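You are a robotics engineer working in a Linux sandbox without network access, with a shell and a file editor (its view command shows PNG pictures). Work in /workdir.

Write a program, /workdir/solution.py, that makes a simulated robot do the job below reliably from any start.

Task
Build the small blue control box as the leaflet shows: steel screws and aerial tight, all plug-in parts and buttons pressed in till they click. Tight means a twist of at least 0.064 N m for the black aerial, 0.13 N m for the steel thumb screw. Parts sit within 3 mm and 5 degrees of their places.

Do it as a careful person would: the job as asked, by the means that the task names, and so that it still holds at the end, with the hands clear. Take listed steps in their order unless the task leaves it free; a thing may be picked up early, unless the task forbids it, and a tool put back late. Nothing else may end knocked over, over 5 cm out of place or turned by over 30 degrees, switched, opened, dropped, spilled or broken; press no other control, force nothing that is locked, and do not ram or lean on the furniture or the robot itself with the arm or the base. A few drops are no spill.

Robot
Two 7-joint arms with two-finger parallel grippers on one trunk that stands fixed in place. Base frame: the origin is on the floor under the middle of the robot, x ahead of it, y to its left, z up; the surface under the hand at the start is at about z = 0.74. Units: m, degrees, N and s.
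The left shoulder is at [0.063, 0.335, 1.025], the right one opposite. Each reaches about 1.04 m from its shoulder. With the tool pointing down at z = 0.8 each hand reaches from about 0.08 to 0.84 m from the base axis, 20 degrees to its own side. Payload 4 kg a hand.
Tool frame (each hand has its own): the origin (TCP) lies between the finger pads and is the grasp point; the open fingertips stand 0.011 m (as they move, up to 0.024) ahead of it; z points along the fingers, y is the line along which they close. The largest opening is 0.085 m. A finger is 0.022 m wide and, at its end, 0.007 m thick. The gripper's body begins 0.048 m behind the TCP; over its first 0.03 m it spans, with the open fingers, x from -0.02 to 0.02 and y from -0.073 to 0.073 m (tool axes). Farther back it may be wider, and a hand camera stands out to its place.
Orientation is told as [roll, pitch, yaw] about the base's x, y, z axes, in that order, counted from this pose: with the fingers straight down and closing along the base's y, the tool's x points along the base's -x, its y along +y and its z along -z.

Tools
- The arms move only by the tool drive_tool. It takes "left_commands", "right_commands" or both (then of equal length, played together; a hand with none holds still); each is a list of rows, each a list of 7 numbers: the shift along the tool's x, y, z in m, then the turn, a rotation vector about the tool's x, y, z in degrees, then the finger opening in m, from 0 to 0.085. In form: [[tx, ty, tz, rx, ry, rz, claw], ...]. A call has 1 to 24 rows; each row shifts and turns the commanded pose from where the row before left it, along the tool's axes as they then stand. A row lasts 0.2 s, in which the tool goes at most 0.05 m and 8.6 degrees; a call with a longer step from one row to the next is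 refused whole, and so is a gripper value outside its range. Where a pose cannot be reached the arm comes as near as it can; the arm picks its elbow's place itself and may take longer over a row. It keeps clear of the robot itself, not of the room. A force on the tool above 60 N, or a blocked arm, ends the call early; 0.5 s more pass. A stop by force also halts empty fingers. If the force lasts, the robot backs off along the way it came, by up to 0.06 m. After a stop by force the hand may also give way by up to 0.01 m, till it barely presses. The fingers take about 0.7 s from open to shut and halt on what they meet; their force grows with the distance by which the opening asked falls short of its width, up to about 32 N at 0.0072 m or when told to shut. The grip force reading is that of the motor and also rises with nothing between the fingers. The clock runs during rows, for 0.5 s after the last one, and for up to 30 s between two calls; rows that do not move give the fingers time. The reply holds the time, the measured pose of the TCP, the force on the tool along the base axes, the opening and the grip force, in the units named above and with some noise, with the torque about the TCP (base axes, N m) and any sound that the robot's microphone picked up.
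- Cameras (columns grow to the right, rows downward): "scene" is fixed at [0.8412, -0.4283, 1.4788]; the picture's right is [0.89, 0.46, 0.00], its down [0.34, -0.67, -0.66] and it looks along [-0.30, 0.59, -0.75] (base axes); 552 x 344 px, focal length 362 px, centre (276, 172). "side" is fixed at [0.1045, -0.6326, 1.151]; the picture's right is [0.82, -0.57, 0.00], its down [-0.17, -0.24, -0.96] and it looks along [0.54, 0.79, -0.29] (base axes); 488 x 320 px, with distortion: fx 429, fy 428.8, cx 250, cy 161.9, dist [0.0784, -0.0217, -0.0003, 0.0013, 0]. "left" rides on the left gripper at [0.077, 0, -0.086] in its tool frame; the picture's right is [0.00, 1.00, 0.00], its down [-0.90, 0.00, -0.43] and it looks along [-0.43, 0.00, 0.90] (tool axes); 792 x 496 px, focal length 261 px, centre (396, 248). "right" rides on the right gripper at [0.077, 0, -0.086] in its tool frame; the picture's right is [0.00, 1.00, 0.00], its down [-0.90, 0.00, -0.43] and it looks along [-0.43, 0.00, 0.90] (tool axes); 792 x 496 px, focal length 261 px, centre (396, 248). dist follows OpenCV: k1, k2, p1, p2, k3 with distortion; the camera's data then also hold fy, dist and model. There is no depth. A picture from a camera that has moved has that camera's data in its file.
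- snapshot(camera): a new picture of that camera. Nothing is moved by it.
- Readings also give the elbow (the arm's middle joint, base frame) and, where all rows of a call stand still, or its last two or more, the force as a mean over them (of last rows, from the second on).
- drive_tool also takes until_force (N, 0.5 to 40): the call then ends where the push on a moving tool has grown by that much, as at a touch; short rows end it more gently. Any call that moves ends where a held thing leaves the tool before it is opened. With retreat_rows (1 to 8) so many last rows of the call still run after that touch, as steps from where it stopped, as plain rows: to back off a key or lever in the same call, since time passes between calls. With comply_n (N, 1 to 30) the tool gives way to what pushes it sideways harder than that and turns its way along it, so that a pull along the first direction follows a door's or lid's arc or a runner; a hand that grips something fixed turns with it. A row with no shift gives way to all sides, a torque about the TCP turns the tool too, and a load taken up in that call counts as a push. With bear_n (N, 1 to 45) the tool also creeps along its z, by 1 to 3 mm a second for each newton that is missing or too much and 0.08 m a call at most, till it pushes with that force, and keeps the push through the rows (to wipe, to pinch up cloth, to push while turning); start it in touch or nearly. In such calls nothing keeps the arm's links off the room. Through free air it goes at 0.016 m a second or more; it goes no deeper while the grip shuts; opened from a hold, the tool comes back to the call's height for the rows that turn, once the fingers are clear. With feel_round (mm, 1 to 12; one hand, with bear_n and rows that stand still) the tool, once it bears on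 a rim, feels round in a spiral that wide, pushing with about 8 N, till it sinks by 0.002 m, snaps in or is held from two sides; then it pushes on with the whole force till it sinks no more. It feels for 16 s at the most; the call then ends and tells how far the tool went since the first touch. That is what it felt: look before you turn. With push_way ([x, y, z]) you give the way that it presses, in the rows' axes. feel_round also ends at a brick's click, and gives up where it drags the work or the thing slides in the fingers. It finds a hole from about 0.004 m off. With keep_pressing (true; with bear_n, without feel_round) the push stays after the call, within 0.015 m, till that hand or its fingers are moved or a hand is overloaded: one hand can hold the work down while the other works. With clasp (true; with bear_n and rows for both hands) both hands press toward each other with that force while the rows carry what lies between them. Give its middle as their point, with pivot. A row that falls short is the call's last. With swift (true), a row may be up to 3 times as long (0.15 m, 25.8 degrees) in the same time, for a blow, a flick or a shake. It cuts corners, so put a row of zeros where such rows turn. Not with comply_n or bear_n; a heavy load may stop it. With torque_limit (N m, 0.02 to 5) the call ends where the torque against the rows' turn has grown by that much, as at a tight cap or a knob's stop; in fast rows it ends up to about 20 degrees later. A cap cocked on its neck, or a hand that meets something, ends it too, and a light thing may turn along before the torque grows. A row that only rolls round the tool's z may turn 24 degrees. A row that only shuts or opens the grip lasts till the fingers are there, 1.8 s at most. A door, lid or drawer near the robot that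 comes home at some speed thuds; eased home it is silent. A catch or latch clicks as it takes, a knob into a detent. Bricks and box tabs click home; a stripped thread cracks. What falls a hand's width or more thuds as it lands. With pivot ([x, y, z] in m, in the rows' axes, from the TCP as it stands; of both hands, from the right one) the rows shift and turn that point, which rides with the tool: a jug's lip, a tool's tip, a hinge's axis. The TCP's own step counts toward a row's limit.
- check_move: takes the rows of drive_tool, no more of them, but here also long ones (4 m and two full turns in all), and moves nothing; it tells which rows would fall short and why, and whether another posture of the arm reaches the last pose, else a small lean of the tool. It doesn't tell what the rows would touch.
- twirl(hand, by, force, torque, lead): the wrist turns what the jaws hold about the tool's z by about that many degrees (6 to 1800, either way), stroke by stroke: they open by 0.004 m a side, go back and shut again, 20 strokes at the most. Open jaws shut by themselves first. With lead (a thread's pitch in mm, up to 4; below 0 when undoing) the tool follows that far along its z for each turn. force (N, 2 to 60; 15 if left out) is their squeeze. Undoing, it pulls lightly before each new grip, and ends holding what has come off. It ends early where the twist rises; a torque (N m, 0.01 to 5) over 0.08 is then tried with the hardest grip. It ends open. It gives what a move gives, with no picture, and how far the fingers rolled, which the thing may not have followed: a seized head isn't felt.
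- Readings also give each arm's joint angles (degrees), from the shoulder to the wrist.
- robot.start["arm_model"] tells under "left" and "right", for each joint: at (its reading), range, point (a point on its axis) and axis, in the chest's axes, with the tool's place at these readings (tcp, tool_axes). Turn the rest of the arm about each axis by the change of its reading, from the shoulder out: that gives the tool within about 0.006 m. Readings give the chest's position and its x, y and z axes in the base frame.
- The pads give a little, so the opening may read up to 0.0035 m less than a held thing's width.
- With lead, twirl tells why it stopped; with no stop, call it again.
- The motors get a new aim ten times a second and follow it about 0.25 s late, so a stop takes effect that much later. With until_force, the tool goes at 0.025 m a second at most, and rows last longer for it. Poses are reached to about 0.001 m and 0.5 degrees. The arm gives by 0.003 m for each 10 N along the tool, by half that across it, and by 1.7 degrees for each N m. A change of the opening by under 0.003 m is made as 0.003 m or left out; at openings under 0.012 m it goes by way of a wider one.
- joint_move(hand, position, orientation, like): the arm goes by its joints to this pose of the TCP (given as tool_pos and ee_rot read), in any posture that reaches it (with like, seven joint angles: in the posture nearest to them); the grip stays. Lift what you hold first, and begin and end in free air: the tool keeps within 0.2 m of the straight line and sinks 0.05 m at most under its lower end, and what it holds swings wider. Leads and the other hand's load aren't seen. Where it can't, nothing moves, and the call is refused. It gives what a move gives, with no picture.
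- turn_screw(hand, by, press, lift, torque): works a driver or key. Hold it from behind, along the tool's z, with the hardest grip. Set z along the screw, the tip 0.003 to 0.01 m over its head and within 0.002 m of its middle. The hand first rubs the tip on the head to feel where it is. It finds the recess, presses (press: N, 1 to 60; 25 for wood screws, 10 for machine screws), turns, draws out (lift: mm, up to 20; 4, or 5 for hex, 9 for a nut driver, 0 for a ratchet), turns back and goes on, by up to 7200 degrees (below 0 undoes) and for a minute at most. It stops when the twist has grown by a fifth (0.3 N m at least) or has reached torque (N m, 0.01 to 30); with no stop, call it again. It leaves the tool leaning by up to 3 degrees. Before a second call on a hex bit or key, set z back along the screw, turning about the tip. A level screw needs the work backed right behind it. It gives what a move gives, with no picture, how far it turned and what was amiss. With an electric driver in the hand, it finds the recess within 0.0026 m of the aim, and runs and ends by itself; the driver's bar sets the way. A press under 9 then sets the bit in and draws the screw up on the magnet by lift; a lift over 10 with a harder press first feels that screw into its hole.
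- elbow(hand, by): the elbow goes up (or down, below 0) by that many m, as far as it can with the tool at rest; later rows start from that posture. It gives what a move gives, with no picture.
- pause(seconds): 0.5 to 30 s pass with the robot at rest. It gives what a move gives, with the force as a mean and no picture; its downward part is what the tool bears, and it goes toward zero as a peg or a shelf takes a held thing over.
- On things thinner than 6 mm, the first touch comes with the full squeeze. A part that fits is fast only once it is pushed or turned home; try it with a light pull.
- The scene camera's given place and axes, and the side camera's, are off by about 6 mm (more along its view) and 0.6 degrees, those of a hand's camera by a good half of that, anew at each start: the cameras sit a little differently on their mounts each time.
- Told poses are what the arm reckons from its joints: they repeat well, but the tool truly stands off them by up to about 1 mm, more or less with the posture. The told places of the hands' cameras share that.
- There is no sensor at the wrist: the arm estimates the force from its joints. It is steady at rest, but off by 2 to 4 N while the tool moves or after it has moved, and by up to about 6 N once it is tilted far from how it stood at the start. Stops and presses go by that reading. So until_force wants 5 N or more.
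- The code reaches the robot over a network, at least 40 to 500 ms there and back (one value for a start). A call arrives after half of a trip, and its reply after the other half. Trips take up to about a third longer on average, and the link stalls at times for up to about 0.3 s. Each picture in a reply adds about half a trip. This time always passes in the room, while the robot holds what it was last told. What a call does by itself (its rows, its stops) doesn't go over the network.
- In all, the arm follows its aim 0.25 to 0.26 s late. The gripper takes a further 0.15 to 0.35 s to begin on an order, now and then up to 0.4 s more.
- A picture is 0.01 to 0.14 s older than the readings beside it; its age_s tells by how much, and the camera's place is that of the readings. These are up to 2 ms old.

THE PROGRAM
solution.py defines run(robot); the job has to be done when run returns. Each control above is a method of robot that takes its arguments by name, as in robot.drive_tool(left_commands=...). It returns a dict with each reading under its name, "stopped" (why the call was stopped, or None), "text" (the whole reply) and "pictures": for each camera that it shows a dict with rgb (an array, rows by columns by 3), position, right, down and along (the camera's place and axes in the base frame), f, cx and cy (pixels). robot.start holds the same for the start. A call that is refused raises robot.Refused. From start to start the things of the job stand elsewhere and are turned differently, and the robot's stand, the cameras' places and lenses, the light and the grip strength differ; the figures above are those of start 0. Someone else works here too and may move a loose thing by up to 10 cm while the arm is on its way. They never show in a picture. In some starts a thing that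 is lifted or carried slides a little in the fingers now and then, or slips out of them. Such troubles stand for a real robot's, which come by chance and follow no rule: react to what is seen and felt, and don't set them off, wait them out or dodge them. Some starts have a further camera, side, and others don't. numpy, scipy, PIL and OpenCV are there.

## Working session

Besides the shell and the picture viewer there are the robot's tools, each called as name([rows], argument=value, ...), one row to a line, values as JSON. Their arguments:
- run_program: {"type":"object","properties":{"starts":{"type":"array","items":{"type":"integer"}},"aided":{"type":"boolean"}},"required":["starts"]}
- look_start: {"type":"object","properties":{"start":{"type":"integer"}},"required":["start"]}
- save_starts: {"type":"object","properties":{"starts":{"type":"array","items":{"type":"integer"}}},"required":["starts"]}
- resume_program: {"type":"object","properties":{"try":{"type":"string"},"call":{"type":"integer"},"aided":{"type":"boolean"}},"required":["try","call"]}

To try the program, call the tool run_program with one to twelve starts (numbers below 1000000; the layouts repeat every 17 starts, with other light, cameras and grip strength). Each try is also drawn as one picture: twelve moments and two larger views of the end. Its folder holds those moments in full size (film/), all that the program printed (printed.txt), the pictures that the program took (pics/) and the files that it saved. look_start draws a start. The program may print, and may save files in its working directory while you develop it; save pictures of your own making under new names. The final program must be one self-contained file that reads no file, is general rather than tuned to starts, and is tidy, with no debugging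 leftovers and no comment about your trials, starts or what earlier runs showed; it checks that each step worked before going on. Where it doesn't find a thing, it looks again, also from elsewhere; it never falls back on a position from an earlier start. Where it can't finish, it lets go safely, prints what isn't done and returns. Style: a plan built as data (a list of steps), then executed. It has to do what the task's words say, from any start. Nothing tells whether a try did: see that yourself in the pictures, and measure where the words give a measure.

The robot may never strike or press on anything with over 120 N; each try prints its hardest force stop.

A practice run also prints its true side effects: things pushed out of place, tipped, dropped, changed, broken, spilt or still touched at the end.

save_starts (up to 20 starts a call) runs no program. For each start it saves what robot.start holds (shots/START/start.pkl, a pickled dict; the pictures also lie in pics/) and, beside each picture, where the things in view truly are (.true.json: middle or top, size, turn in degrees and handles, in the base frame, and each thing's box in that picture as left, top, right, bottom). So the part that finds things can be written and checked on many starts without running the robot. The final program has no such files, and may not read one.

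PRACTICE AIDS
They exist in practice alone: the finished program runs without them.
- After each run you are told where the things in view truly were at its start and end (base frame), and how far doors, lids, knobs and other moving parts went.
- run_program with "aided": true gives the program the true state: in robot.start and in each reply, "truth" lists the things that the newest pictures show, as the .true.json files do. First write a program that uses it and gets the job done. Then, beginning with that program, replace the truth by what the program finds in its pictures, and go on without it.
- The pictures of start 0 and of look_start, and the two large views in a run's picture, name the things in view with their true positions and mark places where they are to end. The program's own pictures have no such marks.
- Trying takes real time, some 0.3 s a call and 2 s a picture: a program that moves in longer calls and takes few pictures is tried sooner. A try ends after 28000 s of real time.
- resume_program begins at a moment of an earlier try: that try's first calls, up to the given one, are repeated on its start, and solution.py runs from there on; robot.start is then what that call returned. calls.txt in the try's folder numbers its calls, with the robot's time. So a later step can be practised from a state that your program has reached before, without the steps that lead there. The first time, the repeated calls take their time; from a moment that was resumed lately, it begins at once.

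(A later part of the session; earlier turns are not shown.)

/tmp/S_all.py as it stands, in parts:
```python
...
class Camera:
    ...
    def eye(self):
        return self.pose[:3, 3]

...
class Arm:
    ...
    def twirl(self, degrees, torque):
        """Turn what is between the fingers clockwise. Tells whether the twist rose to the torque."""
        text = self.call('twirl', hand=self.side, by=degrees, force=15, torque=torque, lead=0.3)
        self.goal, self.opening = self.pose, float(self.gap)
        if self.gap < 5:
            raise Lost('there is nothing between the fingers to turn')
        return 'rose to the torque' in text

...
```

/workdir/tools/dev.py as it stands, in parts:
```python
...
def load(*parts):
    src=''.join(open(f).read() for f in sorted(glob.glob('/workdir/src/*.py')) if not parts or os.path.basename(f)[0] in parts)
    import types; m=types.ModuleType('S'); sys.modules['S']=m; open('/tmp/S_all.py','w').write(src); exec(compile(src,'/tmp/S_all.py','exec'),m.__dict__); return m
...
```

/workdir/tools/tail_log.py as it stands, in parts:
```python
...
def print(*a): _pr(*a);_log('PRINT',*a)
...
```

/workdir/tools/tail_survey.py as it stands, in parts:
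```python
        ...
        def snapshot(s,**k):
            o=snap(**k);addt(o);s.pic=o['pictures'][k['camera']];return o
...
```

```bash
cd /workdir; for s in 22 32; do sed -n '/STEP first screw/,/STEP tile/p' runs/030_start$s/log.txt | grep -v until_force | cut -c1-170;  sed -n '/STEP aerial/,$p' runs/030_start$s/log.txt | grep -v until_force | cut -c1-170; done; sed -n 395,440p runs/030_start28/calls.txt | cut -c1-220
```

```text
[184 317] STEP first screw
[184 317]  take first screw left w 18 lean 10 at (648 293 752) cost 4.7
[189 333]   measure first screw 0.70 err(0.6 0.1 0.0 0.0) tilt 0
[196 344]   gap 18.0 force 29
[199 348]   load (0.3 -0.1 0.0) (0.0 0.0 -0.0) gap 18.0 0.46 err(-0.1 -0.5 0.3 0.0) tilt 2
[199 348]   measure lid 0.83 err(0.9 -0.1 0.0 -0.2) tilt 0
[203 353]   load (0.3 -0.1 0.0) (0.0 0.0 -0.0) gap 18.0 0.47 err(-0.4 -0.1 0.0 0.0) tilt 2
[206 360]   tried (0.0 0.0) height 5.2 clicked False
[206 360]   let go, height 0.7
[212 375]   measure first screw 0.65 err(-0.4 -1.9 -0.5 0.0) tilt 0
[217 391]     twirl {'by': 120, 'torque': 0.045} z 821.4 gap 27.6 F (-2.4 -1.7 1.5) | strokes: 2 / elbow -158
[219 404]     twirl {'by': 120, 'torque': 0.045} z 821.3 gap 27.6 F (-1.1 -0.4 0.3) | strokes: 2 / elbow -161
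[221 417]     twirl {'by': 120, 'torque': 0.045} z 821.2 gap 27.6 F (-1.7 -0.6 0.7) | strokes: 2 / elbow -162
[223 431]     twirl {'by': 120, 'torque': 0.045} z 821.0 gap 27.6 F (-0.9 -1.3 1.3) | strokes: 2 / elbow -163
[225 445]     twirl {'by': 120, 'torque': 0.045} z 820.8 gap 27.6 F (-0.8 -0.8 1.3) | strokes: 2 / elbow -164
[227 458]     twirl {'by': 120, 'torque': 0.045} z 820.6 gap 27.6 F (-0.8 -0.4 -0.3) | strokes: 2 / elbow -164
[229 471]     twirl {'by': 120, 'torque': 0.045} z 820.8 gap 27.6 F (-1.6 -0.1 0.1) | strokes: 2 / elbow -165
[231 484]     twirl {'by': 120, 'torque': 0.045} z 820.6 gap 27.6 F (-1.7 0.7 -0.2) | strokes: 2 / elbow -165
[233 497]     twirl {'by': 120, 'torque': 0.045} z 820.6 gap 27.6 F (-1.5 -0.3 -1.6) | strokes: 2 / elbow -165
[235 511]     twirl {'by': 120, 'torque': 0.045} z 821.2 gap 27.6 F (-1.1 -0.2 0.8) | strokes: 2 / elbow -165
[237 532]     twirl {'by': 120, 'torque': 0.045} z 820.4 gap 27.6 F (-1.3 0.1 1.5) | strokes: 3 / elbow -165
[239 546]     twirl {'by': 120, 'torque': 0.045} z 821.5 gap 27.6 F (-2.7 -1.3 0.4) | strokes: 2 / elbow -167
[241 560]     twirl {'by': 120, 'torque': 0.045} z 821.7 gap 27.6 F (-1.3 0.4 -0.1) | strokes: 2 / elbow -167
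[243 576]     twirl {'by': 120, 'torque': 0.045} z 820.4 gap 26.4 F (-1.5 -0.9 0.4) | strokes: 2 / elbow -169
[245 598]     twirl {'by': 120, 'torque': 0.045} z 822.0 gap 27.6 F (-1.8 -1.8 0.8) | strokes: 3 / elbow -171
[247 613]     twirl {'by': 120, 'torque': 0.045} z 820.2 gap 27.6 F (0.9 -1.3 0.6) | strokes: 2 / elbow -171
[249 628]     twirl {'by': 120, 'torque': 0.045} z 821.1 gap 26.4 F (-2.2 -0.5 -0.1) | strokes: 2 / elbow -171
[251 647]     twirl {'by': 120, 'torque': 0.045} z 821.9 gap 27.6 F (0.6 0.3 0.3) | fingers rolled: 43.0 / strokes: 2 / stopped: the twist at the wrist rose to the torque
[253 656]     twirl {'by': 50, 'torque': 0.145} z 820.9 gap 27.6 F (-2.0 -1.0 0.6) | fingers rolled: 50.0 / elbow -186
[255 666]     twirl {'by': 50, 'torque': 0.145} z 821.8 gap 27.6 F (-1.8 -0.7 0.6) | fingers rolled: 50.0 / elbow -187
[257 680]     twirl {'by': 50, 'torque': 0.145} z 821.5 gap 27.6 F (0.0 0.1 0.0) | fingers rolled: 2.0 / strokes: 2 / stopped: the twist at the wrist rose to the torque a
[259 694]     twirl {'by': 30, 'torque': 0.19} z 821.3 gap 26.8 F (-0.9 -0.9 0.4) | fingers rolled: 17.0 / strokes: 2 / stopped: the twist at the wrist rose to the torque
[259 694]   let go, height 2.3
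[264 699]   measure lid 0.74 err(-0.6 -0.8 0.0 -0.6) tilt 0
[264 699]   confirm 0.75 (-0.1 -0.1 0.7) err(-0.3 -1.1 0.0 0.0) tilt 0
[264 699] STEP second screw
[264 699]  take second screw left w 18 lean 0 at (478 231 752) cost 3.2
[269 711]   measure second screw 0.64 err(-0.5 -0.6 0.0 0.0) tilt 0
[276 722]   gap 18.0 force 29
[279 726]   load (-0.9 0.5 0.0) (0.0 0.0 0.0) gap 18.0 0.53 err(-0.6 0.6 -0.1 0.0) tilt 1
[279 726]   measure lid 0.79 err(-0.1 -0.7 0.0 -0.6) tilt 0
[283 731]   load (-0.9 0.5 0.0) (0.0 0.0 0.0) gap 18.0 0.49 err(-0.6 1.1 -0.0 0.0) tilt 1
[283 731]   measure lid 0.72 err(-0.1 -0.7 0.0 -0.7) tilt 0
[286 738]   tried (0.0 0.0) height 4.5 clicked False
[286 738]   let go, height -0.0
[292 748]   measure second screw 0.74 err(0.7 -0.2 -0.5 0.0) tilt 0
[297 764]     twirl {'by': 120, 'torque': 0.045} z 820.0 gap 27.6 F (-0.2 1.0 -2.0) | strokes: 2 / elbow 257
[299 777]     twirl {'by': 120, 'torque': 0.045} z 820.5 gap 27.6 F (-0.2 -1.3 -0.9) | strokes: 2 / elbow 252
[301 790]     twirl {'by': 120, 'torque': 0.045} z 820.0 gap 27.6 F (1.5 -0.2 -2.0) | strokes: 2 / elbow 251
[303 811]     twirl {'by': 120, 'torque': 0.045} z 820.3 gap 27.6 F (1.2 0.7 -3.1) | strokes: 3 / elbow 250
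[305 824]     twirl {'by': 120, 'torque': 0.045} z 819.6 gap 27.6 F (-1.9 -1.0 -2.1) | strokes: 2 / elbow 251
[307 837]     twirl {'by': 120, 'torque': 0.045} z 820.3 gap 27.6 F (-0.4 -0.1 -2.3) | strokes: 2 / elbow 251
[309 850]     twirl {'by': 120, 'torque': 0.045} z 819.3 gap 27.6 F (0.4 -1.2 -1.8) | strokes: 2 / elbow 250
[311 864]     twirl {'by': 120, 'torque': 0.045} z 821.6 gap 27.6 F (0.3 -0.1 -0.5) | strokes: 2 / elbow 250
[313 877]     twirl {'by': 120, 'torque': 0.045} z 819.7 gap 27.6 F (-1.3 -1.1 -0.3) | strokes: 2 / elbow 249
[315 890]     twirl {'by': 120, 'torque': 0.045} z 819.9 gap 26.4 F (-0.2 -1.6 -1.6) | strokes: 2 / elbow 249
[317 903]     twirl {'by': 120, 'torque': 0.045} z 820.3 gap 27.6 F (-0.9 -2.5 -2.1) | strokes: 2 / elbow 249
[319 917]     twirl {'by': 120, 'torque': 0.045} z 819.8 gap 27.6 F (0.2 -0.8 -1.7) | strokes: 2 / elbow 251
[321 930]     twirl {'by': 120, 'torque': 0.045} z 820.4 gap 26.4 F (-0.8 -1.8 -3.1) | strokes: 2 / elbow 248
[323 943]     twirl {'by': 120, 'torque': 0.045} z 820.7 gap 26.8 F (0.6 -0.7 -2.9) | strokes: 2 / elbow 250
[325 956]     twirl {'by': 120, 'torque': 0.045} z 821.7 gap 27.6 F (-0.1 -1.6 -1.5) | strokes: 2 / elbow 252
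[327 969]     twirl {'by': 120, 'torque': 0.045} z 819.5 gap 26.4 F (-2.1 -1.2 -1.3) | strokes: 2 / elbow 250
[329 990]     twirl {'by': 120, 'torque': 0.045} z 819.5 gap 26.4 F (-1.3 0.5 -1.8) | strokes: 3 / elbow 247
[331 1010]     twirl {'by': 120, 'torque': 0.045} z 821.1 gap 27.6 F (-2.2 -0.5 -1.5) | fingers rolled: 88.0 / strokes: 3 / stopped: the twist at the wrist rose to the to
[333 1027]     twirl {'by': 50, 'torque': 0.145} z 820.2 gap 26.8 F (-0.9 -0.2 -3.0) | fingers rolled: 27.0 / strokes: 2 / stopped: the twist at the wrist rose to the tor
[335 1034]     twirl {'by': 30, 'torque': 0.19} z 820.5 gap 27.6 F (-0.4 -0.3 -2.1) | fingers rolled: 30.0 / elbow 195
[335 1034]   let go, height 1.5
[340 1039]   measure lid 0.78 err(0.6 -0.5 0.0 0.1) tilt 0
[340 1039]   confirm 0.61 (-0.4 0.3 0.2) err(1.3 -0.7 0.0 0.0) tilt 0
[340 1039] STEP tile
[455 1225] STEP aerial
[455 1225]  take aerial left w 15 lean 10 at (791 184 792) cost 4.9
[460 1240]   measure aerial 0.72 err(-0.5 -0.3 0.0 0.0) tilt 0
[467 1252]   gap 14.0 force 29
[470 1255]   load (-0.4 -0.1 0.0) (-0.0 -0.0 -0.0) gap 14.0 0.63 err(-0.7 0.1 0.8 0.0) tilt 0
[470 1255]   measure lid 0.77 err(-0.2 -0.4 0.0 0.2) tilt 0
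[474 1260]   load (-0.4 -0.1 0.0) (-0.0 -0.0 -0.0) gap 14.0 0.65 err(-0.7 0.3 0.7 0.0) tilt 0
[474 1260]   measure lid 0.73 err(-0.5 -0.2 0.0 0.2) tilt 0
[476 1265]   tried (0.0 0.0) height 3.6 clicked False
[476 1265]   let go, height 0.6
[482 1276]   measure aerial 0.70 err(0.3 0.2 0.0 0.0) tilt 0
[487 1293]     twirl {'by': 120, 'torque': 0.045} z 824.8 gap 22.8 F (-1.1 -0.4 -0.9) | strokes: 2 / elbow 213
[489 1306]     twirl {'by': 120, 'torque': 0.045} z 824.5 gap 22.0 F (1.0 -0.8 -2.3) | strokes: 2 / elbow 211
[491 1320]     twirl {'by': 120, 'torque': 0.045} z 824.9 gap 22.8 F (-1.6 -1.3 -2.8) | strokes: 2 / elbow 211
[493 1333]     twirl {'by': 120, 'torque': 0.045} z 825.2 gap 22.8 F (2.5 -1.0 -2.0) | strokes: 2 / elbow 211
[495 1346]     twirl {'by': 120, 'torque': 0.045} z 825.0 gap 22.0 F (0.8 -1.2 -0.7) | strokes: 2 / elbow 210
[497 1359]     twirl {'by': 120, 'torque': 0.045} z 825.4 gap 22.8 F (-1.0 -0.2 -1.5) | strokes: 2 / elbow 209
[499 1372]     twirl {'by': 120, 'torque': 0.045} z 825.3 gap 22.8 F (-0.4 -0.6 -1.5) | strokes: 2 / elbow 209
[501 1385]     twirl {'by': 120, 'torque': 0.045} z 825.5 gap 22.0 F (-0.6 -0.8 -1.5) | strokes: 2 / elbow 207
[503 1405]     twirl {'by': 120, 'torque': 0.045} z 826.2 gap 23.2 F (-0.6 0.5 -3.1) | fingers rolled: 88.0 / strokes: 3 / stopped: the twist at the wrist rose to the tor
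[505 1419]     twirl {'by': 50, 'torque': 0.085} z 825.0 gap 22.0 F (1.0 0.1 -1.9) | fingers rolled: 2.0 / strokes: 2 / stopped: the twist at the wrist rose to the torque
[507 1432]     twirl {'by': 30, 'torque': 0.11} z 825.0 gap 22.0 F (0.0 0.9 -2.9) | fingers rolled: 2.0 / strokes: 2 / stopped: the twist at the wrist rose to the torque 
[507 1432]   let go, height 1.9
[512 1439]   measure lid 0.77 err(0.2 -0.1 0.0 0.0) tilt 0
[512 1439]   confirm 0.72 (0.3 0.2 1.6) err(0.2 0.1 0.0 0.0) tilt 0
[516 1447] END real 1270 cpu 50
[220 435] STEP first screw
[220 435]  take first screw left w 18 lean 0 at (632 382 752) cost 3.9
[223 442]   measure first screw 0.64 err(0.1 -0.3 0.0 0.0) tilt 0
[230 453]   gap 17.7 force 26
[233 457]   load (0.0 -0.2 -0.0) (-0.0 -0.0 0.0) gap 17.7 0.56 err(-0.2 0.2 -0.1 0.0) tilt 0
[233 457]   measure lid 0.74 err(0.1 -0.5 0.0 -0.1) tilt 0
[237 461]   load (0.0 -0.2 -0.0) (-0.0 -0.0 0.0) gap 17.7 0.47 err(-0.9 0.1 0.1 0.0) tilt 0
[237 461]   measure lid 0.68 err(-0.0 -0.4 0.0 -0.2) tilt 0
[240 468]   tried (0.0 0.0) height 5.3 clicked False
[240 468]   let go, height 0.8
[246 480]   measure first screw 0.77 err(-0.5 -0.5 -0.5 0.0) tilt 0
[251 495]     twirl {'by': 120, 'torque': 0.045} z 821.1 gap 27.6 F (0.0 -3.7 0.1) | strokes: 2 / elbow 302
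[253 508]     twirl {'by': 120, 'torque': 0.045} z 820.2 gap 27.6 F (-0.2 -3.1 -1.4) | strokes: 2 / elbow 300
[255 521]     twirl {'by': 120, 'torque': 0.045} z 820.1 gap 26.8 F (-0.5 -3.3 -2.0) | strokes: 2 / elbow 299
[257 535]     twirl {'by': 120, 'torque': 0.045} z 820.4 gap 27.6 F (-0.8 -1.9 -0.5) | strokes: 2 / elbow 297
[259 548]     twirl {'by': 120, 'torque': 0.045} z 820.1 gap 27.6 F (-0.3 -3.2 0.3) | strokes: 2 / elbow 297
[261 562]     twirl {'by': 120, 'torque': 0.045} z 820.1 gap 27.6 F (-1.1 -4.1 -1.3) | strokes: 2 / elbow 298
[263 575]     twirl {'by': 120, 'torque': 0.045} z 820.3 gap 27.6 F (-0.3 -3.4 0.1) | strokes: 2 / elbow 294
[265 589]     twirl {'by': 120, 'torque': 0.045} z 820.1 gap 27.6 F (0.7 -4.1 -2.3) | strokes: 2 / elbow 295
[267 602]     twirl {'by': 120, 'torque': 0.045} z 819.9 gap 27.6 F (1.0 -2.6 -0.6) | strokes: 2 / elbow 296
[269 615]     twirl {'by': 120, 'torque': 0.045} z 819.8 gap 27.6 F (-1.3 -1.7 -0.7) | strokes: 2 / elbow 292
[271 628]     twirl {'by': 120, 'torque': 0.045} z 820.2 gap 27.6 F (-0.3 -3.3 -0.1) | strokes: 2 / elbow 295
[273 642]     twirl {'by': 120, 'torque': 0.045} z 820.2 gap 27.6 F (-1.2 -3.1 -3.2) | strokes: 2 / elbow 294
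[275 655]     twirl {'by': 120, 'torque': 0.045} z 819.8 gap 27.6 F (0.4 -3.3 -0.9) | strokes: 2 / elbow 295
[277 675]     twirl {'by': 120, 'torque': 0.045} z 819.7 gap 27.6 F (0.5 -3.6 0.0) | strokes: 3 / elbow 293
[279 688]     twirl {'by': 120, 'torque': 0.045} z 819.1 gap 27.6 F (0.0 -3.7 -1.6) | strokes: 2 / elbow 293
[281 701]     twirl {'by': 120, 'torque': 0.045} z 821.1 gap 27.6 F (-1.1 -5.7 -0.5) | strokes: 2 / elbow 294
[283 722]     twirl {'by': 120, 'torque': 0.045} z 820.9 gap 26.5 F (0.3 -2.8 -0.9) | strokes: 3 / elbow 293
[285 742]     twirl {'by': 120, 'torque': 0.045} z 820.7 gap 27.6 F (0.7 -1.8 -2.2) | fingers rolled: 88.0 / strokes: 3 / stopped: the twist at the wrist rose to the torq
[287 757]     twirl {'by': 50, 'torque': 0.145} z 820.9 gap 27.6 F (0.1 -4.0 -0.8) | fingers rolled: 12.0 / strokes: 2 / stopped: the twist at the wrist rose to the torqu
[289 766]     twirl {'by': 30, 'torque': 0.19} z 820.2 gap 27.6 F (1.1 -4.0 -1.9) | fingers rolled: 30.0 / elbow 241
[289 766]   let go, height 1.2
[294 771]   measure lid 0.76 err(0.2 -0.8 0.0 0.4) tilt 0
[294 771]   confirm 0.68 (0.1 0.4 -0.3) err(-0.4 -0.2 0.0 0.0) tilt 0
[294 771] STEP second screw
[294 771]  take second screw left w 18 lean 0 at (765 424 752) cost 7.1
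[297 780]   measure second screw 0.72 err(-0.0 -0.1 0.0 0.0) tilt 0
[304 791]   gap 17.9 force 27
[309 798]   load (-0.3 -0.0 -0.0) (0.0 -0.0 -0.0) gap 17.9 0.56 err(0.3 0.7 1.3 0.0) tilt 1
[309 798]   measure lid 0.79 err(0.2 -0.2 0.0 0.3) tilt 0
[313 803]   load (-0.3 -0.0 -0.0) (0.0 -0.0 -0.0) gap 17.9 0.53 err(-0.5 0.1 1.3 0.0) tilt 1
[313 803]   measure lid 0.74 err(-0.1 -0.3 0.0 0.2) tilt 0
[316 810]   tried (0.0 0.0) height 5.6 clicked False
[316 810]   let go, height 1.1
[322 825]   measure second screw 0.69 err(-1.5 -0.3 -0.5 0.0) tilt 0
[327 841]     twirl {'by': 120, 'torque': 0.045} z 820.2 gap 27.6 F (-1.0 -4.1 -0.9) | strokes: 2 / elbow 174
[329 854]     twirl {'by': 120, 'torque': 0.045} z 820.4 gap 27.6 F (-0.5 -3.6 -1.4) | strokes: 2 / elbow 174
[331 868]     twirl {'by': 120, 'torque': 0.045} z 820.4 gap 27.6 F (0.1 -2.7 -1.7) | strokes: 2 / elbow 174
[333 881]     twirl {'by': 120, 'torque': 0.045} z 819.5 gap 27.6 F (-1.1 -3.5 0.0) | strokes: 2 / elbow 173
[335 894]     twirl {'by': 120, 'torque': 0.045} z 821.8 gap 26.5 F (1.5 -2.6 -1.2) | strokes: 2 / elbow 173
[337 907]     twirl {'by': 120, 'torque': 0.045} z 819.9 gap 27.6 F (-0.5 -5.1 -1.3) | strokes: 2 / elbow 171
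[339 920]     twirl {'by': 120, 'torque': 0.045} z 819.5 gap 27.6 F (-0.9 -1.2 -0.6) | strokes: 2 / elbow 171
[341 933]     twirl {'by': 120, 'torque': 0.045} z 819.8 gap 27.6 F (0.2 -2.4 -1.7) | strokes: 2 / elbow 170
[343 946]     twirl {'by': 120, 'torque': 0.045} z 819.1 gap 27.6 F (-0.7 -4.1 -1.5) | strokes: 2 / elbow 172
[345 960]     twirl {'by': 120, 'torque': 0.045} z 821.3 gap 26.5 F (1.6 -1.8 -0.6) | strokes: 2 / elbow 171
[347 974]     twirl {'by': 120, 'torque': 0.045} z 822.1 gap 26.5 F (-1.3 -5.3 -2.6) | strokes: 2 / elbow 171
[349 988]     twirl {'by': 120, 'torque': 0.045} z 819.9 gap 27.6 F (-1.9 -3.9 -0.7) | strokes: 2 / elbow 171
[351 1008]     twirl {'by': 120, 'torque': 0.045} z 819.1 gap 26.8 F (-1.0 -3.7 -1.1) | strokes: 3 / elbow 170
[353 1021]     twirl {'by': 120, 'torque': 0.045} z 821.1 gap 26.5 F (0.5 -3.2 -1.6) | strokes: 2 / elbow 170
[355 1034]     twirl {'by': 120, 'torque': 0.045} z 821.0 gap 27.6 F (-0.7 -3.4 -1.4) | strokes: 2 / elbow 170
[357 1047]     twirl {'by': 120, 'torque': 0.045} z 821.0 gap 26.5 F (0.0 -1.9 -1.9) | strokes: 2 / elbow 171
[359 1060]     twirl {'by': 120, 'torque': 0.045} z 821.3 gap 26.5 F (0.7 -3.5 -0.2) | strokes: 2 / elbow 171
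[361 1082]     twirl {'by': 120, 'torque': 0.045} z 821.0 gap 27.6 F (-0.6 -2.0 0.4) | fingers rolled: 107.0 / strokes: 3 / stopped: the twist at the wrist rose to the to
[363 1100]     twirl {'by': 50, 'torque': 0.145} z 821.2 gap 26.8 F (0.0 -3.8 0.1) | fingers rolled: 21.0 / strokes: 2 / stopped: the twist at the wrist rose to the torqu
[365 1114]     twirl {'by': 30, 'torque': 0.19} z 820.9 gap 27.6 F (-1.1 -3.7 -2.7) | fingers rolled: 2.0 / strokes: 2 / stopped: the twist at the wrist rose to the torqu
[365 1114]   let go, height 1.9
[370 1119]   measure lid 0.72 err(-0.6 0.2 0.0 -0.1) tilt 0
[370 1119]   confirm 0.74 (0.0 -0.2 -0.2) err(-0.8 -0.5 0.0 0.0) tilt 0
[370 1119] STEP tile
[493 1320] STEP aerial
[493 1320]  take aerial left w 15 lean 10 at (777 223 792) cost 4.7
[497 1329]   measure aerial 0.73 err(-0.5 -0.2 0.0 0.0) tilt 0
[504 1341]   gap 14.3 force 27
[508 1346]   load (-0.4 0.3 0.0) (-0.0 -0.0 -0.0) gap 14.3 0.57 err(-0.8 0.6 -0.0 0.0) tilt 0
[508 1346]   measure lid 0.78 err(0.1 -0.1 0.0 -0.3) tilt 0
[512 1350]   load (-0.4 0.3 0.0) (-0.0 -0.0 -0.0) gap 14.3 0.57 err(-0.5 0.5 -0.1 0.0) tilt 0
[512 1350]   measure lid 0.76 err(-0.0 0.1 0.0 -0.3) tilt 0
[514 1356]   tried (0.0 0.0) height 3.1 clicked False
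[514 1356]   let go, height 0.1
[520 1366]   measure aerial 0.71 err(-1.0 -0.3 0.0 0.0) tilt 0
[525 1383]     twirl {'by': 120, 'torque': 0.045} z 824.6 gap 23.9 F (-0.8 -3.3 -0.9) | strokes: 2 / elbow 236
[527 1396]     twirl {'by': 120, 'torque': 0.045} z 824.9 gap 22.4 F (0.1 -3.2 -0.1) | strokes: 2 / elbow 231
[529 1409]     twirl {'by': 120, 'torque': 0.045} z 824.5 gap 22.4 F (-1.0 -3.0 -1.4) | strokes: 2 / elbow 230
[531 1422]     twirl {'by': 120, 'torque': 0.045} z 824.6 gap 23.9 F (-0.8 -2.9 -0.6) | strokes: 2 / elbow 229
[533 1435]     twirl {'by': 120, 'torque': 0.045} z 824.7 gap 22.4 F (-1.1 -2.1 -2.6) | strokes: 2 / elbow 228
[535 1448]     twirl {'by': 120, 'torque': 0.045} z 824.4 gap 22.4 F (-0.4 -3.5 -0.6) | strokes: 2 / elbow 227
[537 1461]     twirl {'by': 120, 'torque': 0.045} z 824.6 gap 22.9 F (0.1 -2.7 -1.5) | strokes: 2 / elbow 228
[539 1475]     twirl {'by': 120, 'torque': 0.045} z 824.9 gap 23.1 F (-2.0 -1.9 -0.6) | strokes: 2 / elbow 228
[541 1496]     twirl {'by': 120, 'torque': 0.045} z 825.0 gap 23.1 F (-0.3 -3.3 -0.7) | fingers rolled: 88.0 / strokes: 3 / stopped: the twist at the wrist rose to the to
[543 1510]     twirl {'by': 50, 'torque': 0.085} z 825.2 gap 23.1 F (-0.7 -2.7 -0.5) | fingers rolled: 2.0 / strokes: 2 / stopped: the twist at the wrist rose to the torq
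[545 1524]     twirl {'by': 30, 'torque': 0.11} z 824.1 gap 23.1 F (-1.5 -3.1 -1.6) | fingers rolled: 18.0 / strokes: 2 / stopped: the twist at the wrist rose to the torq
[545 1524]   let go, height 1.0
[550 1531]   measure lid 0.72 err(-0.2 0.0 0.0 -0.1) tilt 0
[550 1531]   confirm 0.73 (0.3 0.1 1.6) err(0.1 0.2 0.0 0.0) tilt 0
[554 1538] END real 1272 cpu 79
395 722.7 s drive_tool
396 730.7 s joint_move
397 732.1 s drive_tool
398 733.2 s pause
399 733.4 s snapshot
400 735.4 s drive_tool
401 736.4 s drive_tool
402 739.4 s drive_tool
403 740.2 s drive_tool
404 748.7 s twirl
405 753.3 s drive_tool
406 762.0 s twirl
407 766.7 s drive_tool
408 775.1 s twirl
409 780.0 s drive_tool
410 788.1 s twirl
411 793.0 s drive_tool
412 802.6 s twirl
413 807.3 s drive_tool
414 816.9 s twirl
415 821.8 s drive_tool
416 831.4 s twirl
417 836.2 s drive_tool
418 846.7 s twirl
419 851.4 s drive_tool
420 867.6 s twirl
421 872.2 s drive_tool
422 884.1 s twirl
423 888.7 s drive_tool
424 898.1 s twirl
425 903.2 s drive_tool
426 930.2 s twirl
427 935.6 s drive_tool
428 952.7 s twirl
429 957.3 s drive_tool
430 966.7 s twirl
431 971.3 s drive_tool
432 989.0 s twirl
433 994.0 s drive_tool
434 1005.6 s twirl
435 1006.9 s drive_tool
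436 1013.6 s twirl
437 1016.0 s drive_tool
438 1030.8 s twirl
439 1032.2 s drive_tool
440 1033.1 s drive_tool
```

```bash
cd /workdir; cp solution.py /tmp/sol_dev.py; cat > solution.py <<'EOF'
import numpy as np
def show(r,tag):
    o=r.snapshot(camera='left')
    t=o['truth'];t=t['things'] if isinstance(t,dict) else t
    print(tag,o['left_tool_pos'],o['left_ee_rot'],o['left_finger_gap'])
    for x in t:
        if 'screw' in x['name'] or 'box' in x['name']: print('  ',x['name'],x['centre'],x.get('yaw'),x.get('tilt'),x.get('foot_top_z'))
def run(r):
    show(r,'now')
    r.drive_tool(left_commands=[[0,0,-0.015,0,0,0,0.04]]*3)
    show(r,'up')
EOF
```

```text
(no output)
```

resume_program(try="runs/030_start28", call=434, aided=true)

```text
start 28: the program crashed; ended at 1006 s after 1 calls; force stops 0; side effects: none; picture: runs/031_start28/film.png
truly, at the start (base frame, m): blue control box middle [0.571, 0.07, 0.762], turned 40.0 degrees; circuit board middle [0.547, 0.23, 0.762], turned -82.0 degrees; blue box lid middle [0.66, -0.162, 0.756], turned -74.0 degrees; orange relay middle [0.358, 0.101, 0.753], turned -134.0 degrees; radio card middle [0.705, 0.268, 0.759], turned -89.0 degrees; battery pack middle [0.866, 0.296, 0.754], turned -95.0 degrees; steel thumb screw middle [0.581, 0.347, 0.752], turned 88.0 degrees; steel thumb screw middle [0.703, 0.079, 0.752], turned 53.0 degrees; marker tile middle [0.472, -0.104, 0.747], turned 81.0 degrees; green run button middle [0.416, -0.118, 0.747], turned -59.0 degrees; white home button middle [0.43, 0.065, 0.747], turned 170.0 degrees; black grip button middle [0.716, -0.009, 0.747], turned 142.0 degrees; red stop mushroom middle [0.382, 0.033, 0.754], turned 88.0 degrees; black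 aerial middle [0.748, 0.186, 0.791], turned -89.0 degrees; board rest middle [0.547, 0.23, 0.746], turned -82.0 degrees; brass pinion middle [0.525, -0.345, 0.75], turned -90.0 degrees
truly, at the end (base frame, m): blue control box middle [0.585, 0.079, 0.762], turned 45.0 degrees; circuit board middle [0.6, 0.087, 0.762], turned 45.0 degrees; blue box lid middle [0.585, 0.079, 0.794], turned 44.0 degrees; orange relay middle [0.623, 0.099, 0.77], turned -135.0 degrees; radio card middle [0.579, 0.102, 0.769], turned -134.0 degrees; steel thumb screw middle [0.604, 0.159, 0.791], turned 9.0 degrees; steel thumb screw middle [0.703, 0.079, 0.752], turned 53.0 degrees; marker tile middle [0.472, -0.104, 0.747], turned 81.0 degrees; green run button middle [0.416, -0.118, 0.747], turned -59.0 degrees; white home button middle [0.43, 0.065, 0.747], turned 170.0 degrees; black grip button middle [0.716, -0.009, 0.747], turned 142.0 degrees; red stop mushroom middle [0.382, 0.033, 0.754], turned 88.0 degrees; black aerial middle [0.748, 0.186, 0.791], turned -89.0 degrees; board rest middle [0.547, 0.23, 0.746], turned -82.0 degrees; small parts holder middle [0.726, 0.24, 0.751], turned -89.0 degrees; control box leaflet middle [0.9, 0.038, 0.873], turned -90.0 degrees
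Traceback (most recent call last):
  File "solution.py", line 9, in run
    show(r,'now')
    ~~~~^^^^^^^^^
  File "solution.py", line 5, in show
    print(tag,o['left_tool_pos'],o['left_ee_rot'],o['left_finger_gap'])
              ~^^^^^^^^^^^^^^^^^
KeyError: 'left_tool_pos'
```

```bash
cd /workdir; python3 - <<'EOF'
import pickle,glob
for f in sorted(glob.glob('runs/030_start28/v*.pkl')):
    n=int(f.split('/v')[1][:3])
    if n>560 or 'survey' in f or 'ring' in f: continue
    d=pickle.load(open(f,'rb'))
    s=''
    for x in d['truth']:
        if x['name'] in('blue control box','steel thumb screw') and (n>380 or 'box' in x['name']): s+=f" {x['name'][:5]} {[round(1e3*v,1) for v in x['centre']]} {x['yaw']} t{x.get('tilt')}"
    print(f.split('/')[-1],s)
EOF
ls runs/030_start28/ | head -5; ls runs/030_start28/film
```

```text
v044_board.pkl  blue  [571.0, 70.0, 762.0] 40.0 t0
v109_board.pkl  blue  [571.0, 70.0, 762.0] 40.0 t0
v119_box.pkl  blue  [571.0, 70.0, 762.0] 40.0 t0
v123_box.pkl  blue  [571.0, 70.0, 762.0] 40.0 t0
v130_box.pkl  blue  [571.0, 70.0, 762.0] 40.0 t0
v134_relay.pkl  blue  [571.0, 70.0, 762.0] 40.0 t0
v144_board.pkl  blue  [571.0, 70.0, 762.0] 40.0 t0
v148_board.pkl  blue  [571.0, 70.0, 762.0] 40.0 t0
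v157_card.pkl  blue  [571.0, 70.0, 762.0] 40.0 t0
v167_board.pkl  blue  [571.0, 70.0, 762.0] 40.0 t0
v171_board.pkl  blue  [571.0, 70.0, 762.0] 40.0 t0
v183_battery.pkl  blue  [571.0, 70.0, 762.0] 40.0 t0
v217_battery.pkl  blue  [571.0, 70.0, 762.0] 40.0 t0
v260_battery.pkl  blue  [571.0, 70.0, 762.0] 40.0 t0
v326_battery.pkl  blue  [571.0, 70.0, 762.0] 40.0 t0
v336_box.pkl  blue  [571.0, 70.0, 762.0] 40.0 t0
v340_box.pkl  blue  [571.0, 70.0, 762.0] 40.0 t0
v350_lid.pkl  blue  [571.0, 70.0, 762.0] 40.0 t0
v360_box.pkl  blue  [571.0, 70.0, 762.0] 40.0 t0
v376_first.pkl  blue  [571.0, 70.0, 762.0] 40.0 t0
v386_lid.pkl  blue  [571.0, 70.0, 762.0] 40.0 t0 steel [596.0, 148.0, 850.0] 8.0 t0 steel [703.0, 79.0, 752.0] 53.0 t0
v390_lid.pkl  blue  [571.0, 70.0, 762.0] 40.0 t0 steel [596.0, 149.0, 808.0] 8.0 t0 steel [703.0, 79.0, 752.0] 53.0 t0
v399_first.pkl  blue  [571.0, 71.0, 762.0] 40.0 t0 steel [596.0, 149.0, 795.0] 8.0 t0 steel [703.0, 79.0, 752.0] 53.0 t0
v483_first.pkl  blue  [588.0, 82.0, 762.0] 44.0 t0 steel [607.0, 162.0, 791.0] -43.0 t0 steel [703.0, 79.0, 752.0] 53.0 t0
v493_lid.pkl  blue  [588.0, 82.0, 762.0] 44.0 t0 steel [607.0, 162.0, 791.0] -43.0 t0 steel [607.0, 163.0, 849.0] 8.0 t1
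v497_lid.pkl  blue  [588.0, 82.0, 762.0] 44.0 t0 steel [607.0, 162.0, 791.0] -43.0 t0 steel [608.0, 163.0, 816.0] 8.0 t0
v503_lid.pkl  blue  [589.0, 82.0, 762.0] 45.0 t0 steel [607.0, 162.0, 791.0] -42.0 t0 steel [607.0, 165.0, 816.0] 8.0 t36
v509_lid.pkl  blue  [589.0, 82.0, 762.0] 45.0 t0 steel [607.0, 162.0, 791.0] -43.0 t0 steel [607.0, 165.0, 819.0] 8.0 t36
v515_lid.pkl  blue  [589.0, 82.0, 762.0] 45.0 t0 steel [607.0, 162.0, 791.0] -43.0 t0 steel [607.0, 165.0, 819.0] 8.0 t36
v524_first.pkl  blue  [589.0, 82.0, 762.0] 45.0 t0 steel [607.0, 162.0, 791.0] -43.0 t0 steel [605.0, 167.0, 810.0] 10.0 t55
v544_lid.pkl  blue  [589.0, 83.0, 762.0] 44.0 t0 steel [608.0, 162.0, 790.0] -18.0 t0 steel [535.0, 201.0, 752.0] -137.0 t108
bench1.pkl
bench10.pkl
bench11.pkl
bench12.pkl
bench2.pkl
00_0s.png
01_58s.png
02_123s.png
03_193s.png
04_326s.png
05_512s.png
06_793s.png
07_1042s.png
08_1289s.png
09_1546s.png
10_1918s.png
11_2290s.png
```

```bash
cd /workdir; cat > tools/probe_twirl.py <<'EOF'
import numpy as np
from scipy.spatial.transform import Rotation as R
DOWN=np.diag([-1.,1,-1])
def P(o):
    T=np.eye(4);T[:3,3]=np.array(o['left_tool_pos'])*1e3;T[:3,:3]=R.from_euler('xyz',o['left_ee_rot'],degrees=True).as_matrix()@DOWN;return T
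def show(r,o,tag):
    s=r.snapshot(camera='left');t=s['truth'];t=t['things'] if isinstance(t,dict) else t
    T=P(o);x=min([x for x in t if 'screw' in x['name']],key=lambda x:np.linalg.norm(np.array(x['centre'])*1e3-T[:3,3]))
    b=[x for x in t if 'lid' in x['name']]
    print(tag,'t %.0f'%o['t'],T[:3,3].round(1),np.round(o['left_ee_rot'],1),'screw',np.array(x['centre'])*1e3,x['yaw'],'lid',b and (b[0]['centre'][:2],b[0]['yaw']),[l for l in o['text'].splitlines() if 'strokes' in l or 'rolled' in l or 'stopped' in l],np.round(o['left_joint angles']),flush=True)
def drive(r,o,G,gap):
    C=np.linalg.inv(P(o))@G;v=R.from_matrix(C[:3,:3]).as_rotvec(degrees=True);n=int(max(1,np.ceil(np.linalg.norm(v)/6)))
    rows=[[*(C[:3,3]@R.from_rotvec(v*k/n,degrees=True).as_matrix()/n/1e3),*(v/n),gap] for k in range(n)]
    return r.drive_tool(left_commands=[[float(a) for a in x] for x in rows])
def run(r):
    o=r.pause(seconds=0.5);G=P(o);show(r,o,'start')
    for k in range(14):
        o=r.twirl(hand='left',by=120,force=15,torque=0.045,lead=0.3);show(r,o,'twirl')
        o=drive(r,o,G,o['left_finger_gap']);show(r,o,' back')
EOF
cp tools/probe_twirl.py solution.py
```

```text
(no output)
```

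resume_program(try="runs/030_start28", call=403, aided=true)

```text
start 28: the program ran to its end; ended at 945 s after 58 calls; force stops 0; side effects: none; picture: runs/032_start28/film.png
truly, at the start (base frame, m): blue control box middle [0.571, 0.07, 0.762], turned 40.0 degrees; circuit board middle [0.547, 0.23, 0.762], turned -82.0 degrees; blue box lid middle [0.66, -0.162, 0.756], turned -74.0 degrees; orange relay middle [0.358, 0.101, 0.753], turned -134.0 degrees; radio card middle [0.705, 0.268, 0.759], turned -89.0 degrees; battery pack middle [0.866, 0.296, 0.754], turned -95.0 degrees; steel thumb screw middle [0.581, 0.347, 0.752], turned 88.0 degrees; steel thumb screw middle [0.703, 0.079, 0.752], turned 53.0 degrees; marker tile middle [0.472, -0.104, 0.747], turned 81.0 degrees; green run button middle [0.416, -0.118, 0.747], turned -59.0 degrees; white home button middle [0.43, 0.065, 0.747], turned 170.0 degrees; black grip button middle [0.716, -0.009, 0.747], turned 142.0 degrees; red stop mushroom middle [0.382, 0.033, 0.754], turned 88.0 degrees; black aerial middle [0.748, 0.186, 0.791], turned -89.0 degrees; board rest middle [0.547, 0.23, 0.746], turned -82.0 degrees; brass pinion middle [0.525, -0.345, 0.75], turned -90.0 degrees
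truly, at the end (base frame, m): blue control box middle [0.571, 0.072, 0.762], turned 40.0 degrees; circuit board middle [0.586, 0.079, 0.762], turned 40.0 degrees; blue box lid middle [0.571, 0.072, 0.794], turned 40.0 degrees; orange relay middle [0.61, 0.089, 0.77], turned -140.0 degrees; radio card middle [0.567, 0.096, 0.769], turned -139.0 degrees; steel thumb screw middle [0.596, 0.15, 0.792], turned 130.0 degrees; steel thumb screw middle [0.703, 0.079, 0.752], turned 53.0 degrees; marker tile middle [0.472, -0.104, 0.747], turned 81.0 degrees; green run button middle [0.416, -0.118, 0.747], turned -59.0 degrees; white home button middle [0.43, 0.065, 0.747], turned 170.0 degrees; black grip button middle [0.716, -0.009, 0.747], turned 142.0 degrees; red stop mushroom middle [0.382, 0.033, 0.754], turned 88.0 degrees; black aerial middle [0.748, 0.186, 0.791], turned -89.0 degrees; board rest middle [0.547, 0.23, 0.746], turned -82.0 degrees; small parts holder middle [0.726, 0.24, 0.751], turned -89.0 degrees; control box leaflet middle [0.9, 0.038, 0.873], turned -90.0 degrees
d ([0.571, 0.072], 40.0) [] [ 26.  47.  14.  79. -13.  55. -64.]
twirl t 844 [596.1 149.5 819.5] [-1.000e-01  1.000e-01  1.152e+02] screw [596. 150. 793.] 129.0 lid ([0.571, 0.072], 40.0) ['fingers rolled: 120.0', 'strokes: 2'] [ 10.  49. -16.  78.  15.  56.  36.]
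 back t 849 [595.7 148.9 820. ] [ 6.00e-01  1.00e-01 -1.25e+02] screw [596. 150. 793.] 129.0 lid ([0.571, 0.072], 40.0) [] [ 26.  47.  15.  79. -13.  55. -64.]
twirl t 858 [595.7 149.7 819.8] [ -0.3   0.3 115. ] screw [596. 150. 793.] 9.0 lid ([0.571, 0.072], 40.0) ['fingers rolled: 120.0', 'strokes: 2'] [ 10.  48. -16.  78.  15.  55.  36.]
 back t 863 [596.5 149.5 819.8] [ 2.000e-01 -1.000e-01 -1.249e+02] screw [596. 150. 793.] 9.0 lid ([0.571, 0.072], 40.0) [] [ 26.  48.  15.  79. -13.  56. -64.]
twirl t 871 [596.  149.6 819.5] [ 1.000e-01 -1.000e-01  1.152e+02] screw [596. 150. 793.] -111.0 lid ([0.571, 0.072], 40.0) ['fingers rolled: 120.0', 'strokes: 2'] [ 10.  49. -16.  77.  14.  56.  36.]
 back t 876 [596.1 149.7 819.7] [   0.3   -0.2 -125. ] screw [596. 150. 793.] -111.0 lid ([0.571, 0.072], 40.0) [] [ 26.  47.  15.  79. -13.  55. -64.]
twirl t 892 [596.1 149.4 819.5] [  0.    0.3 116.1] screw [596. 150. 792.] 129.0 lid ([0.571, 0.072], 40.0) ['fingers rolled: 120.0', 'strokes: 3'] [ 10.  48. -16.  78.  14.  55.  35.]
 back t 897 [595.7 149.  820.3] [   0.2   -0.2 -125.1] screw [596. 150. 792.] 129.0 lid ([0.571, 0.072], 40.0) [] [ 26.  47.  15.  79. -14.  56. -64.]
twirl t 906 [595.7 150.4 819.6] [  0.2   0.3 114.8] screw [596. 150. 792.] 9.0 lid ([0.571, 0.072], 40.0) ['fingers rolled: 120.0', 'strokes: 2'] [ 10.  48. -16.  78.  14.  56.  37.]
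 back t 911 [595.7 149.1 818.9] [ 3.000e-01 -1.000e-01 -1.247e+02] screw [596. 150. 792.] 9.0 lid ([0.571, 0.072], 40.0) [] [ 27.  47.  15.  79. -14.  55. -64.]
twirl t 927 [595.8 149.5 819.1] [  0.    0.4 116.1] screw [595. 150. 792.] -110.0 lid ([0.571, 0.072], 40.0) ['fingers rolled: 120.0', 'strokes: 3'] [ 10.  48. -16.  78.  14.  55.  35.]
 back t 932 [595.6 149.5 821.7] [ 1.000e-01  1.000e-01 -1.249e+02] screw [595. 150. 792.] -110.0 lid ([0.571, 0.072], 40.0) [] [ 27.  47.  15.  79. -14.  56. -64.]
twirl t 940 [595.5 149.8 821.7] [ -0.3   0.2 115.2] screw [596. 150. 792.] 130.0 lid ([0.571, 0.072], 40.0) ['fingers rolled: 120.0', 'strokes: 2'] [ 10.  48. -16.  78.  14.  55.  36.]
 back t 945 [595.8 149.7 819.6] [ 4.000e-01 -1.000e-01 -1.251e+02] screw [596. 150. 792.] 130.0 lid ([0.571, 0.072], 40.0) [] [ 26.  47.  15.  79. -14.  55. -63.]
```

```bash
cd /workdir; cat > solution.py <<'EOF'
import numpy as np
def run(r):
    o=r.start
    print(o['text'][:900])
    s=r.snapshot(camera='left');t=s['truth'];t=t['things'] if isinstance(t,dict) else t
    print([(x['name'][:8],x['centre'],x['yaw']) for x in t if 'screw' in x['name'] or 'lid' in x['name']])
EOF
```

```text
(no output)
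```

resume_program(try="runs/030_start28", call=425, aided=true)

```text
start 28: the program ran to its end; ended at 903 s after 1 calls; force stops 0; side effects: cb screw0 is still touched; picture: runs/033_start28/film.png
truly, at the start (base frame, m): blue control box middle [0.571, 0.07, 0.762], turned 40.0 degrees; circuit board middle [0.547, 0.23, 0.762], turned -82.0 degrees; blue box lid middle [0.66, -0.162, 0.756], turned -74.0 degrees; orange relay middle [0.358, 0.101, 0.753], turned -134.0 degrees; radio card middle [0.705, 0.268, 0.759], turned -89.0 degrees; battery pack middle [0.866, 0.296, 0.754], turned -95.0 degrees; steel thumb screw middle [0.581, 0.347, 0.752], turned 88.0 degrees; steel thumb screw middle [0.703, 0.079, 0.752], turned 53.0 degrees; marker tile middle [0.472, -0.104, 0.747], turned 81.0 degrees; green run button middle [0.416, -0.118, 0.747], turned -59.0 degrees; white home button middle [0.43, 0.065, 0.747], turned 170.0 degrees; black grip button middle [0.716, -0.009, 0.747], turned 142.0 degrees; red stop mushroom middle [0.382, 0.033, 0.754], turned 88.0 degrees; black aerial middle [0.748, 0.186, 0.791], turned -89.0 degrees; board rest middle [0.547, 0.23, 0.746], turned -82.0 degrees; brass pinion middle [0.525, -0.345, 0.75], turned -90.0 degrees
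truly, at the end (base frame, m): blue control box middle [0.58, 0.077, 0.762], turned 40.0 degrees; blue box lid middle [0.579, 0.077, 0.794], turned 40.0 degrees; steel thumb screw middle [0.605, 0.155, 0.792], turned 143.0 degrees; steel thumb screw middle [0.703, 0.079, 0.752], turned 53.0 degrees; marker tile middle [0.472, -0.104, 0.747], turned 81.0 degrees; green run button middle [0.416, -0.118, 0.747], turned -59.0 degrees; white home button middle [0.43, 0.065, 0.747], turned 170.0 degrees; black grip button middle [0.716, -0.009, 0.747], turned 142.0 degrees; red stop mushroom middle [0.382, 0.033, 0.754], turned 88.0 degrees; black aerial middle [0.748, 0.186, 0.791], turned -89.0 degrees; board rest middle [0.547, 0.23, 0.746], turned -82.0 degrees; small parts holder middle [0.726, 0.24, 0.751], turned -89.0 degrees; control box leaflet middle [0.9, 0.038, 0.873], turned -90.0 degrees; marker plate middle [0.495, -0.502, 0.774], turned -90.0 degrees; gripper motor middle [0.525, -0.42, 0.764], turned -82.0 degrees; brass pinion middle [0.525, -0.345, 0.75], turned -90.0 degrees
t: 903.2
left_tool_pos: [0.5959, 0.1488, 0.8198]
left_ee_rot: [0.1, 0.0, -125.0]
left_force: [1.2, 0.1, 0.5]
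left_ft_torque: [0.06, -0.06, -0.14]
left_finger_gap: 0.0267
left_finger_force: 0.2
left_joint angles: [26.7, 47.5, 15.0, 78.6, -13.4, 55.6, -63.8]
left_elbow: [0.3408, 0.1949, 1.3079]
right_tool_pos: [0.2796, -0.38, 1.0]
right_ee_rot: [0.3, 0.0, 179.9]
right_force: [-0.6, 0.5, -0.3]
right_ft_torque: [0.12, -0.05, -0.04]
right_finger_gap: 0.0848
right_finger_force: 0.0
right_joint angles: [-12.8, -8.3, 0.0, 123.0, 0.3, 65.2, 12.6]
right_elbow: [-0.0001, -0.322, 1.4409]
left joints allow a turn about the tool's z of: [290.0, -140.0]
chest position: [-0.0001, 0.0, 1.0247]
chest axes: [[1.0, 0.0, 0.0], [0.0, 1.0, 0.0], [0.0, 0.0, 1.0]]
[('blue box', [0.579, 0.077, 0.794], 40.0), ('steel th', [0.605, 0.155, 0.792], 143.0), ('steel th', [0.703, 0.079, 0.752], 53.0)]
```

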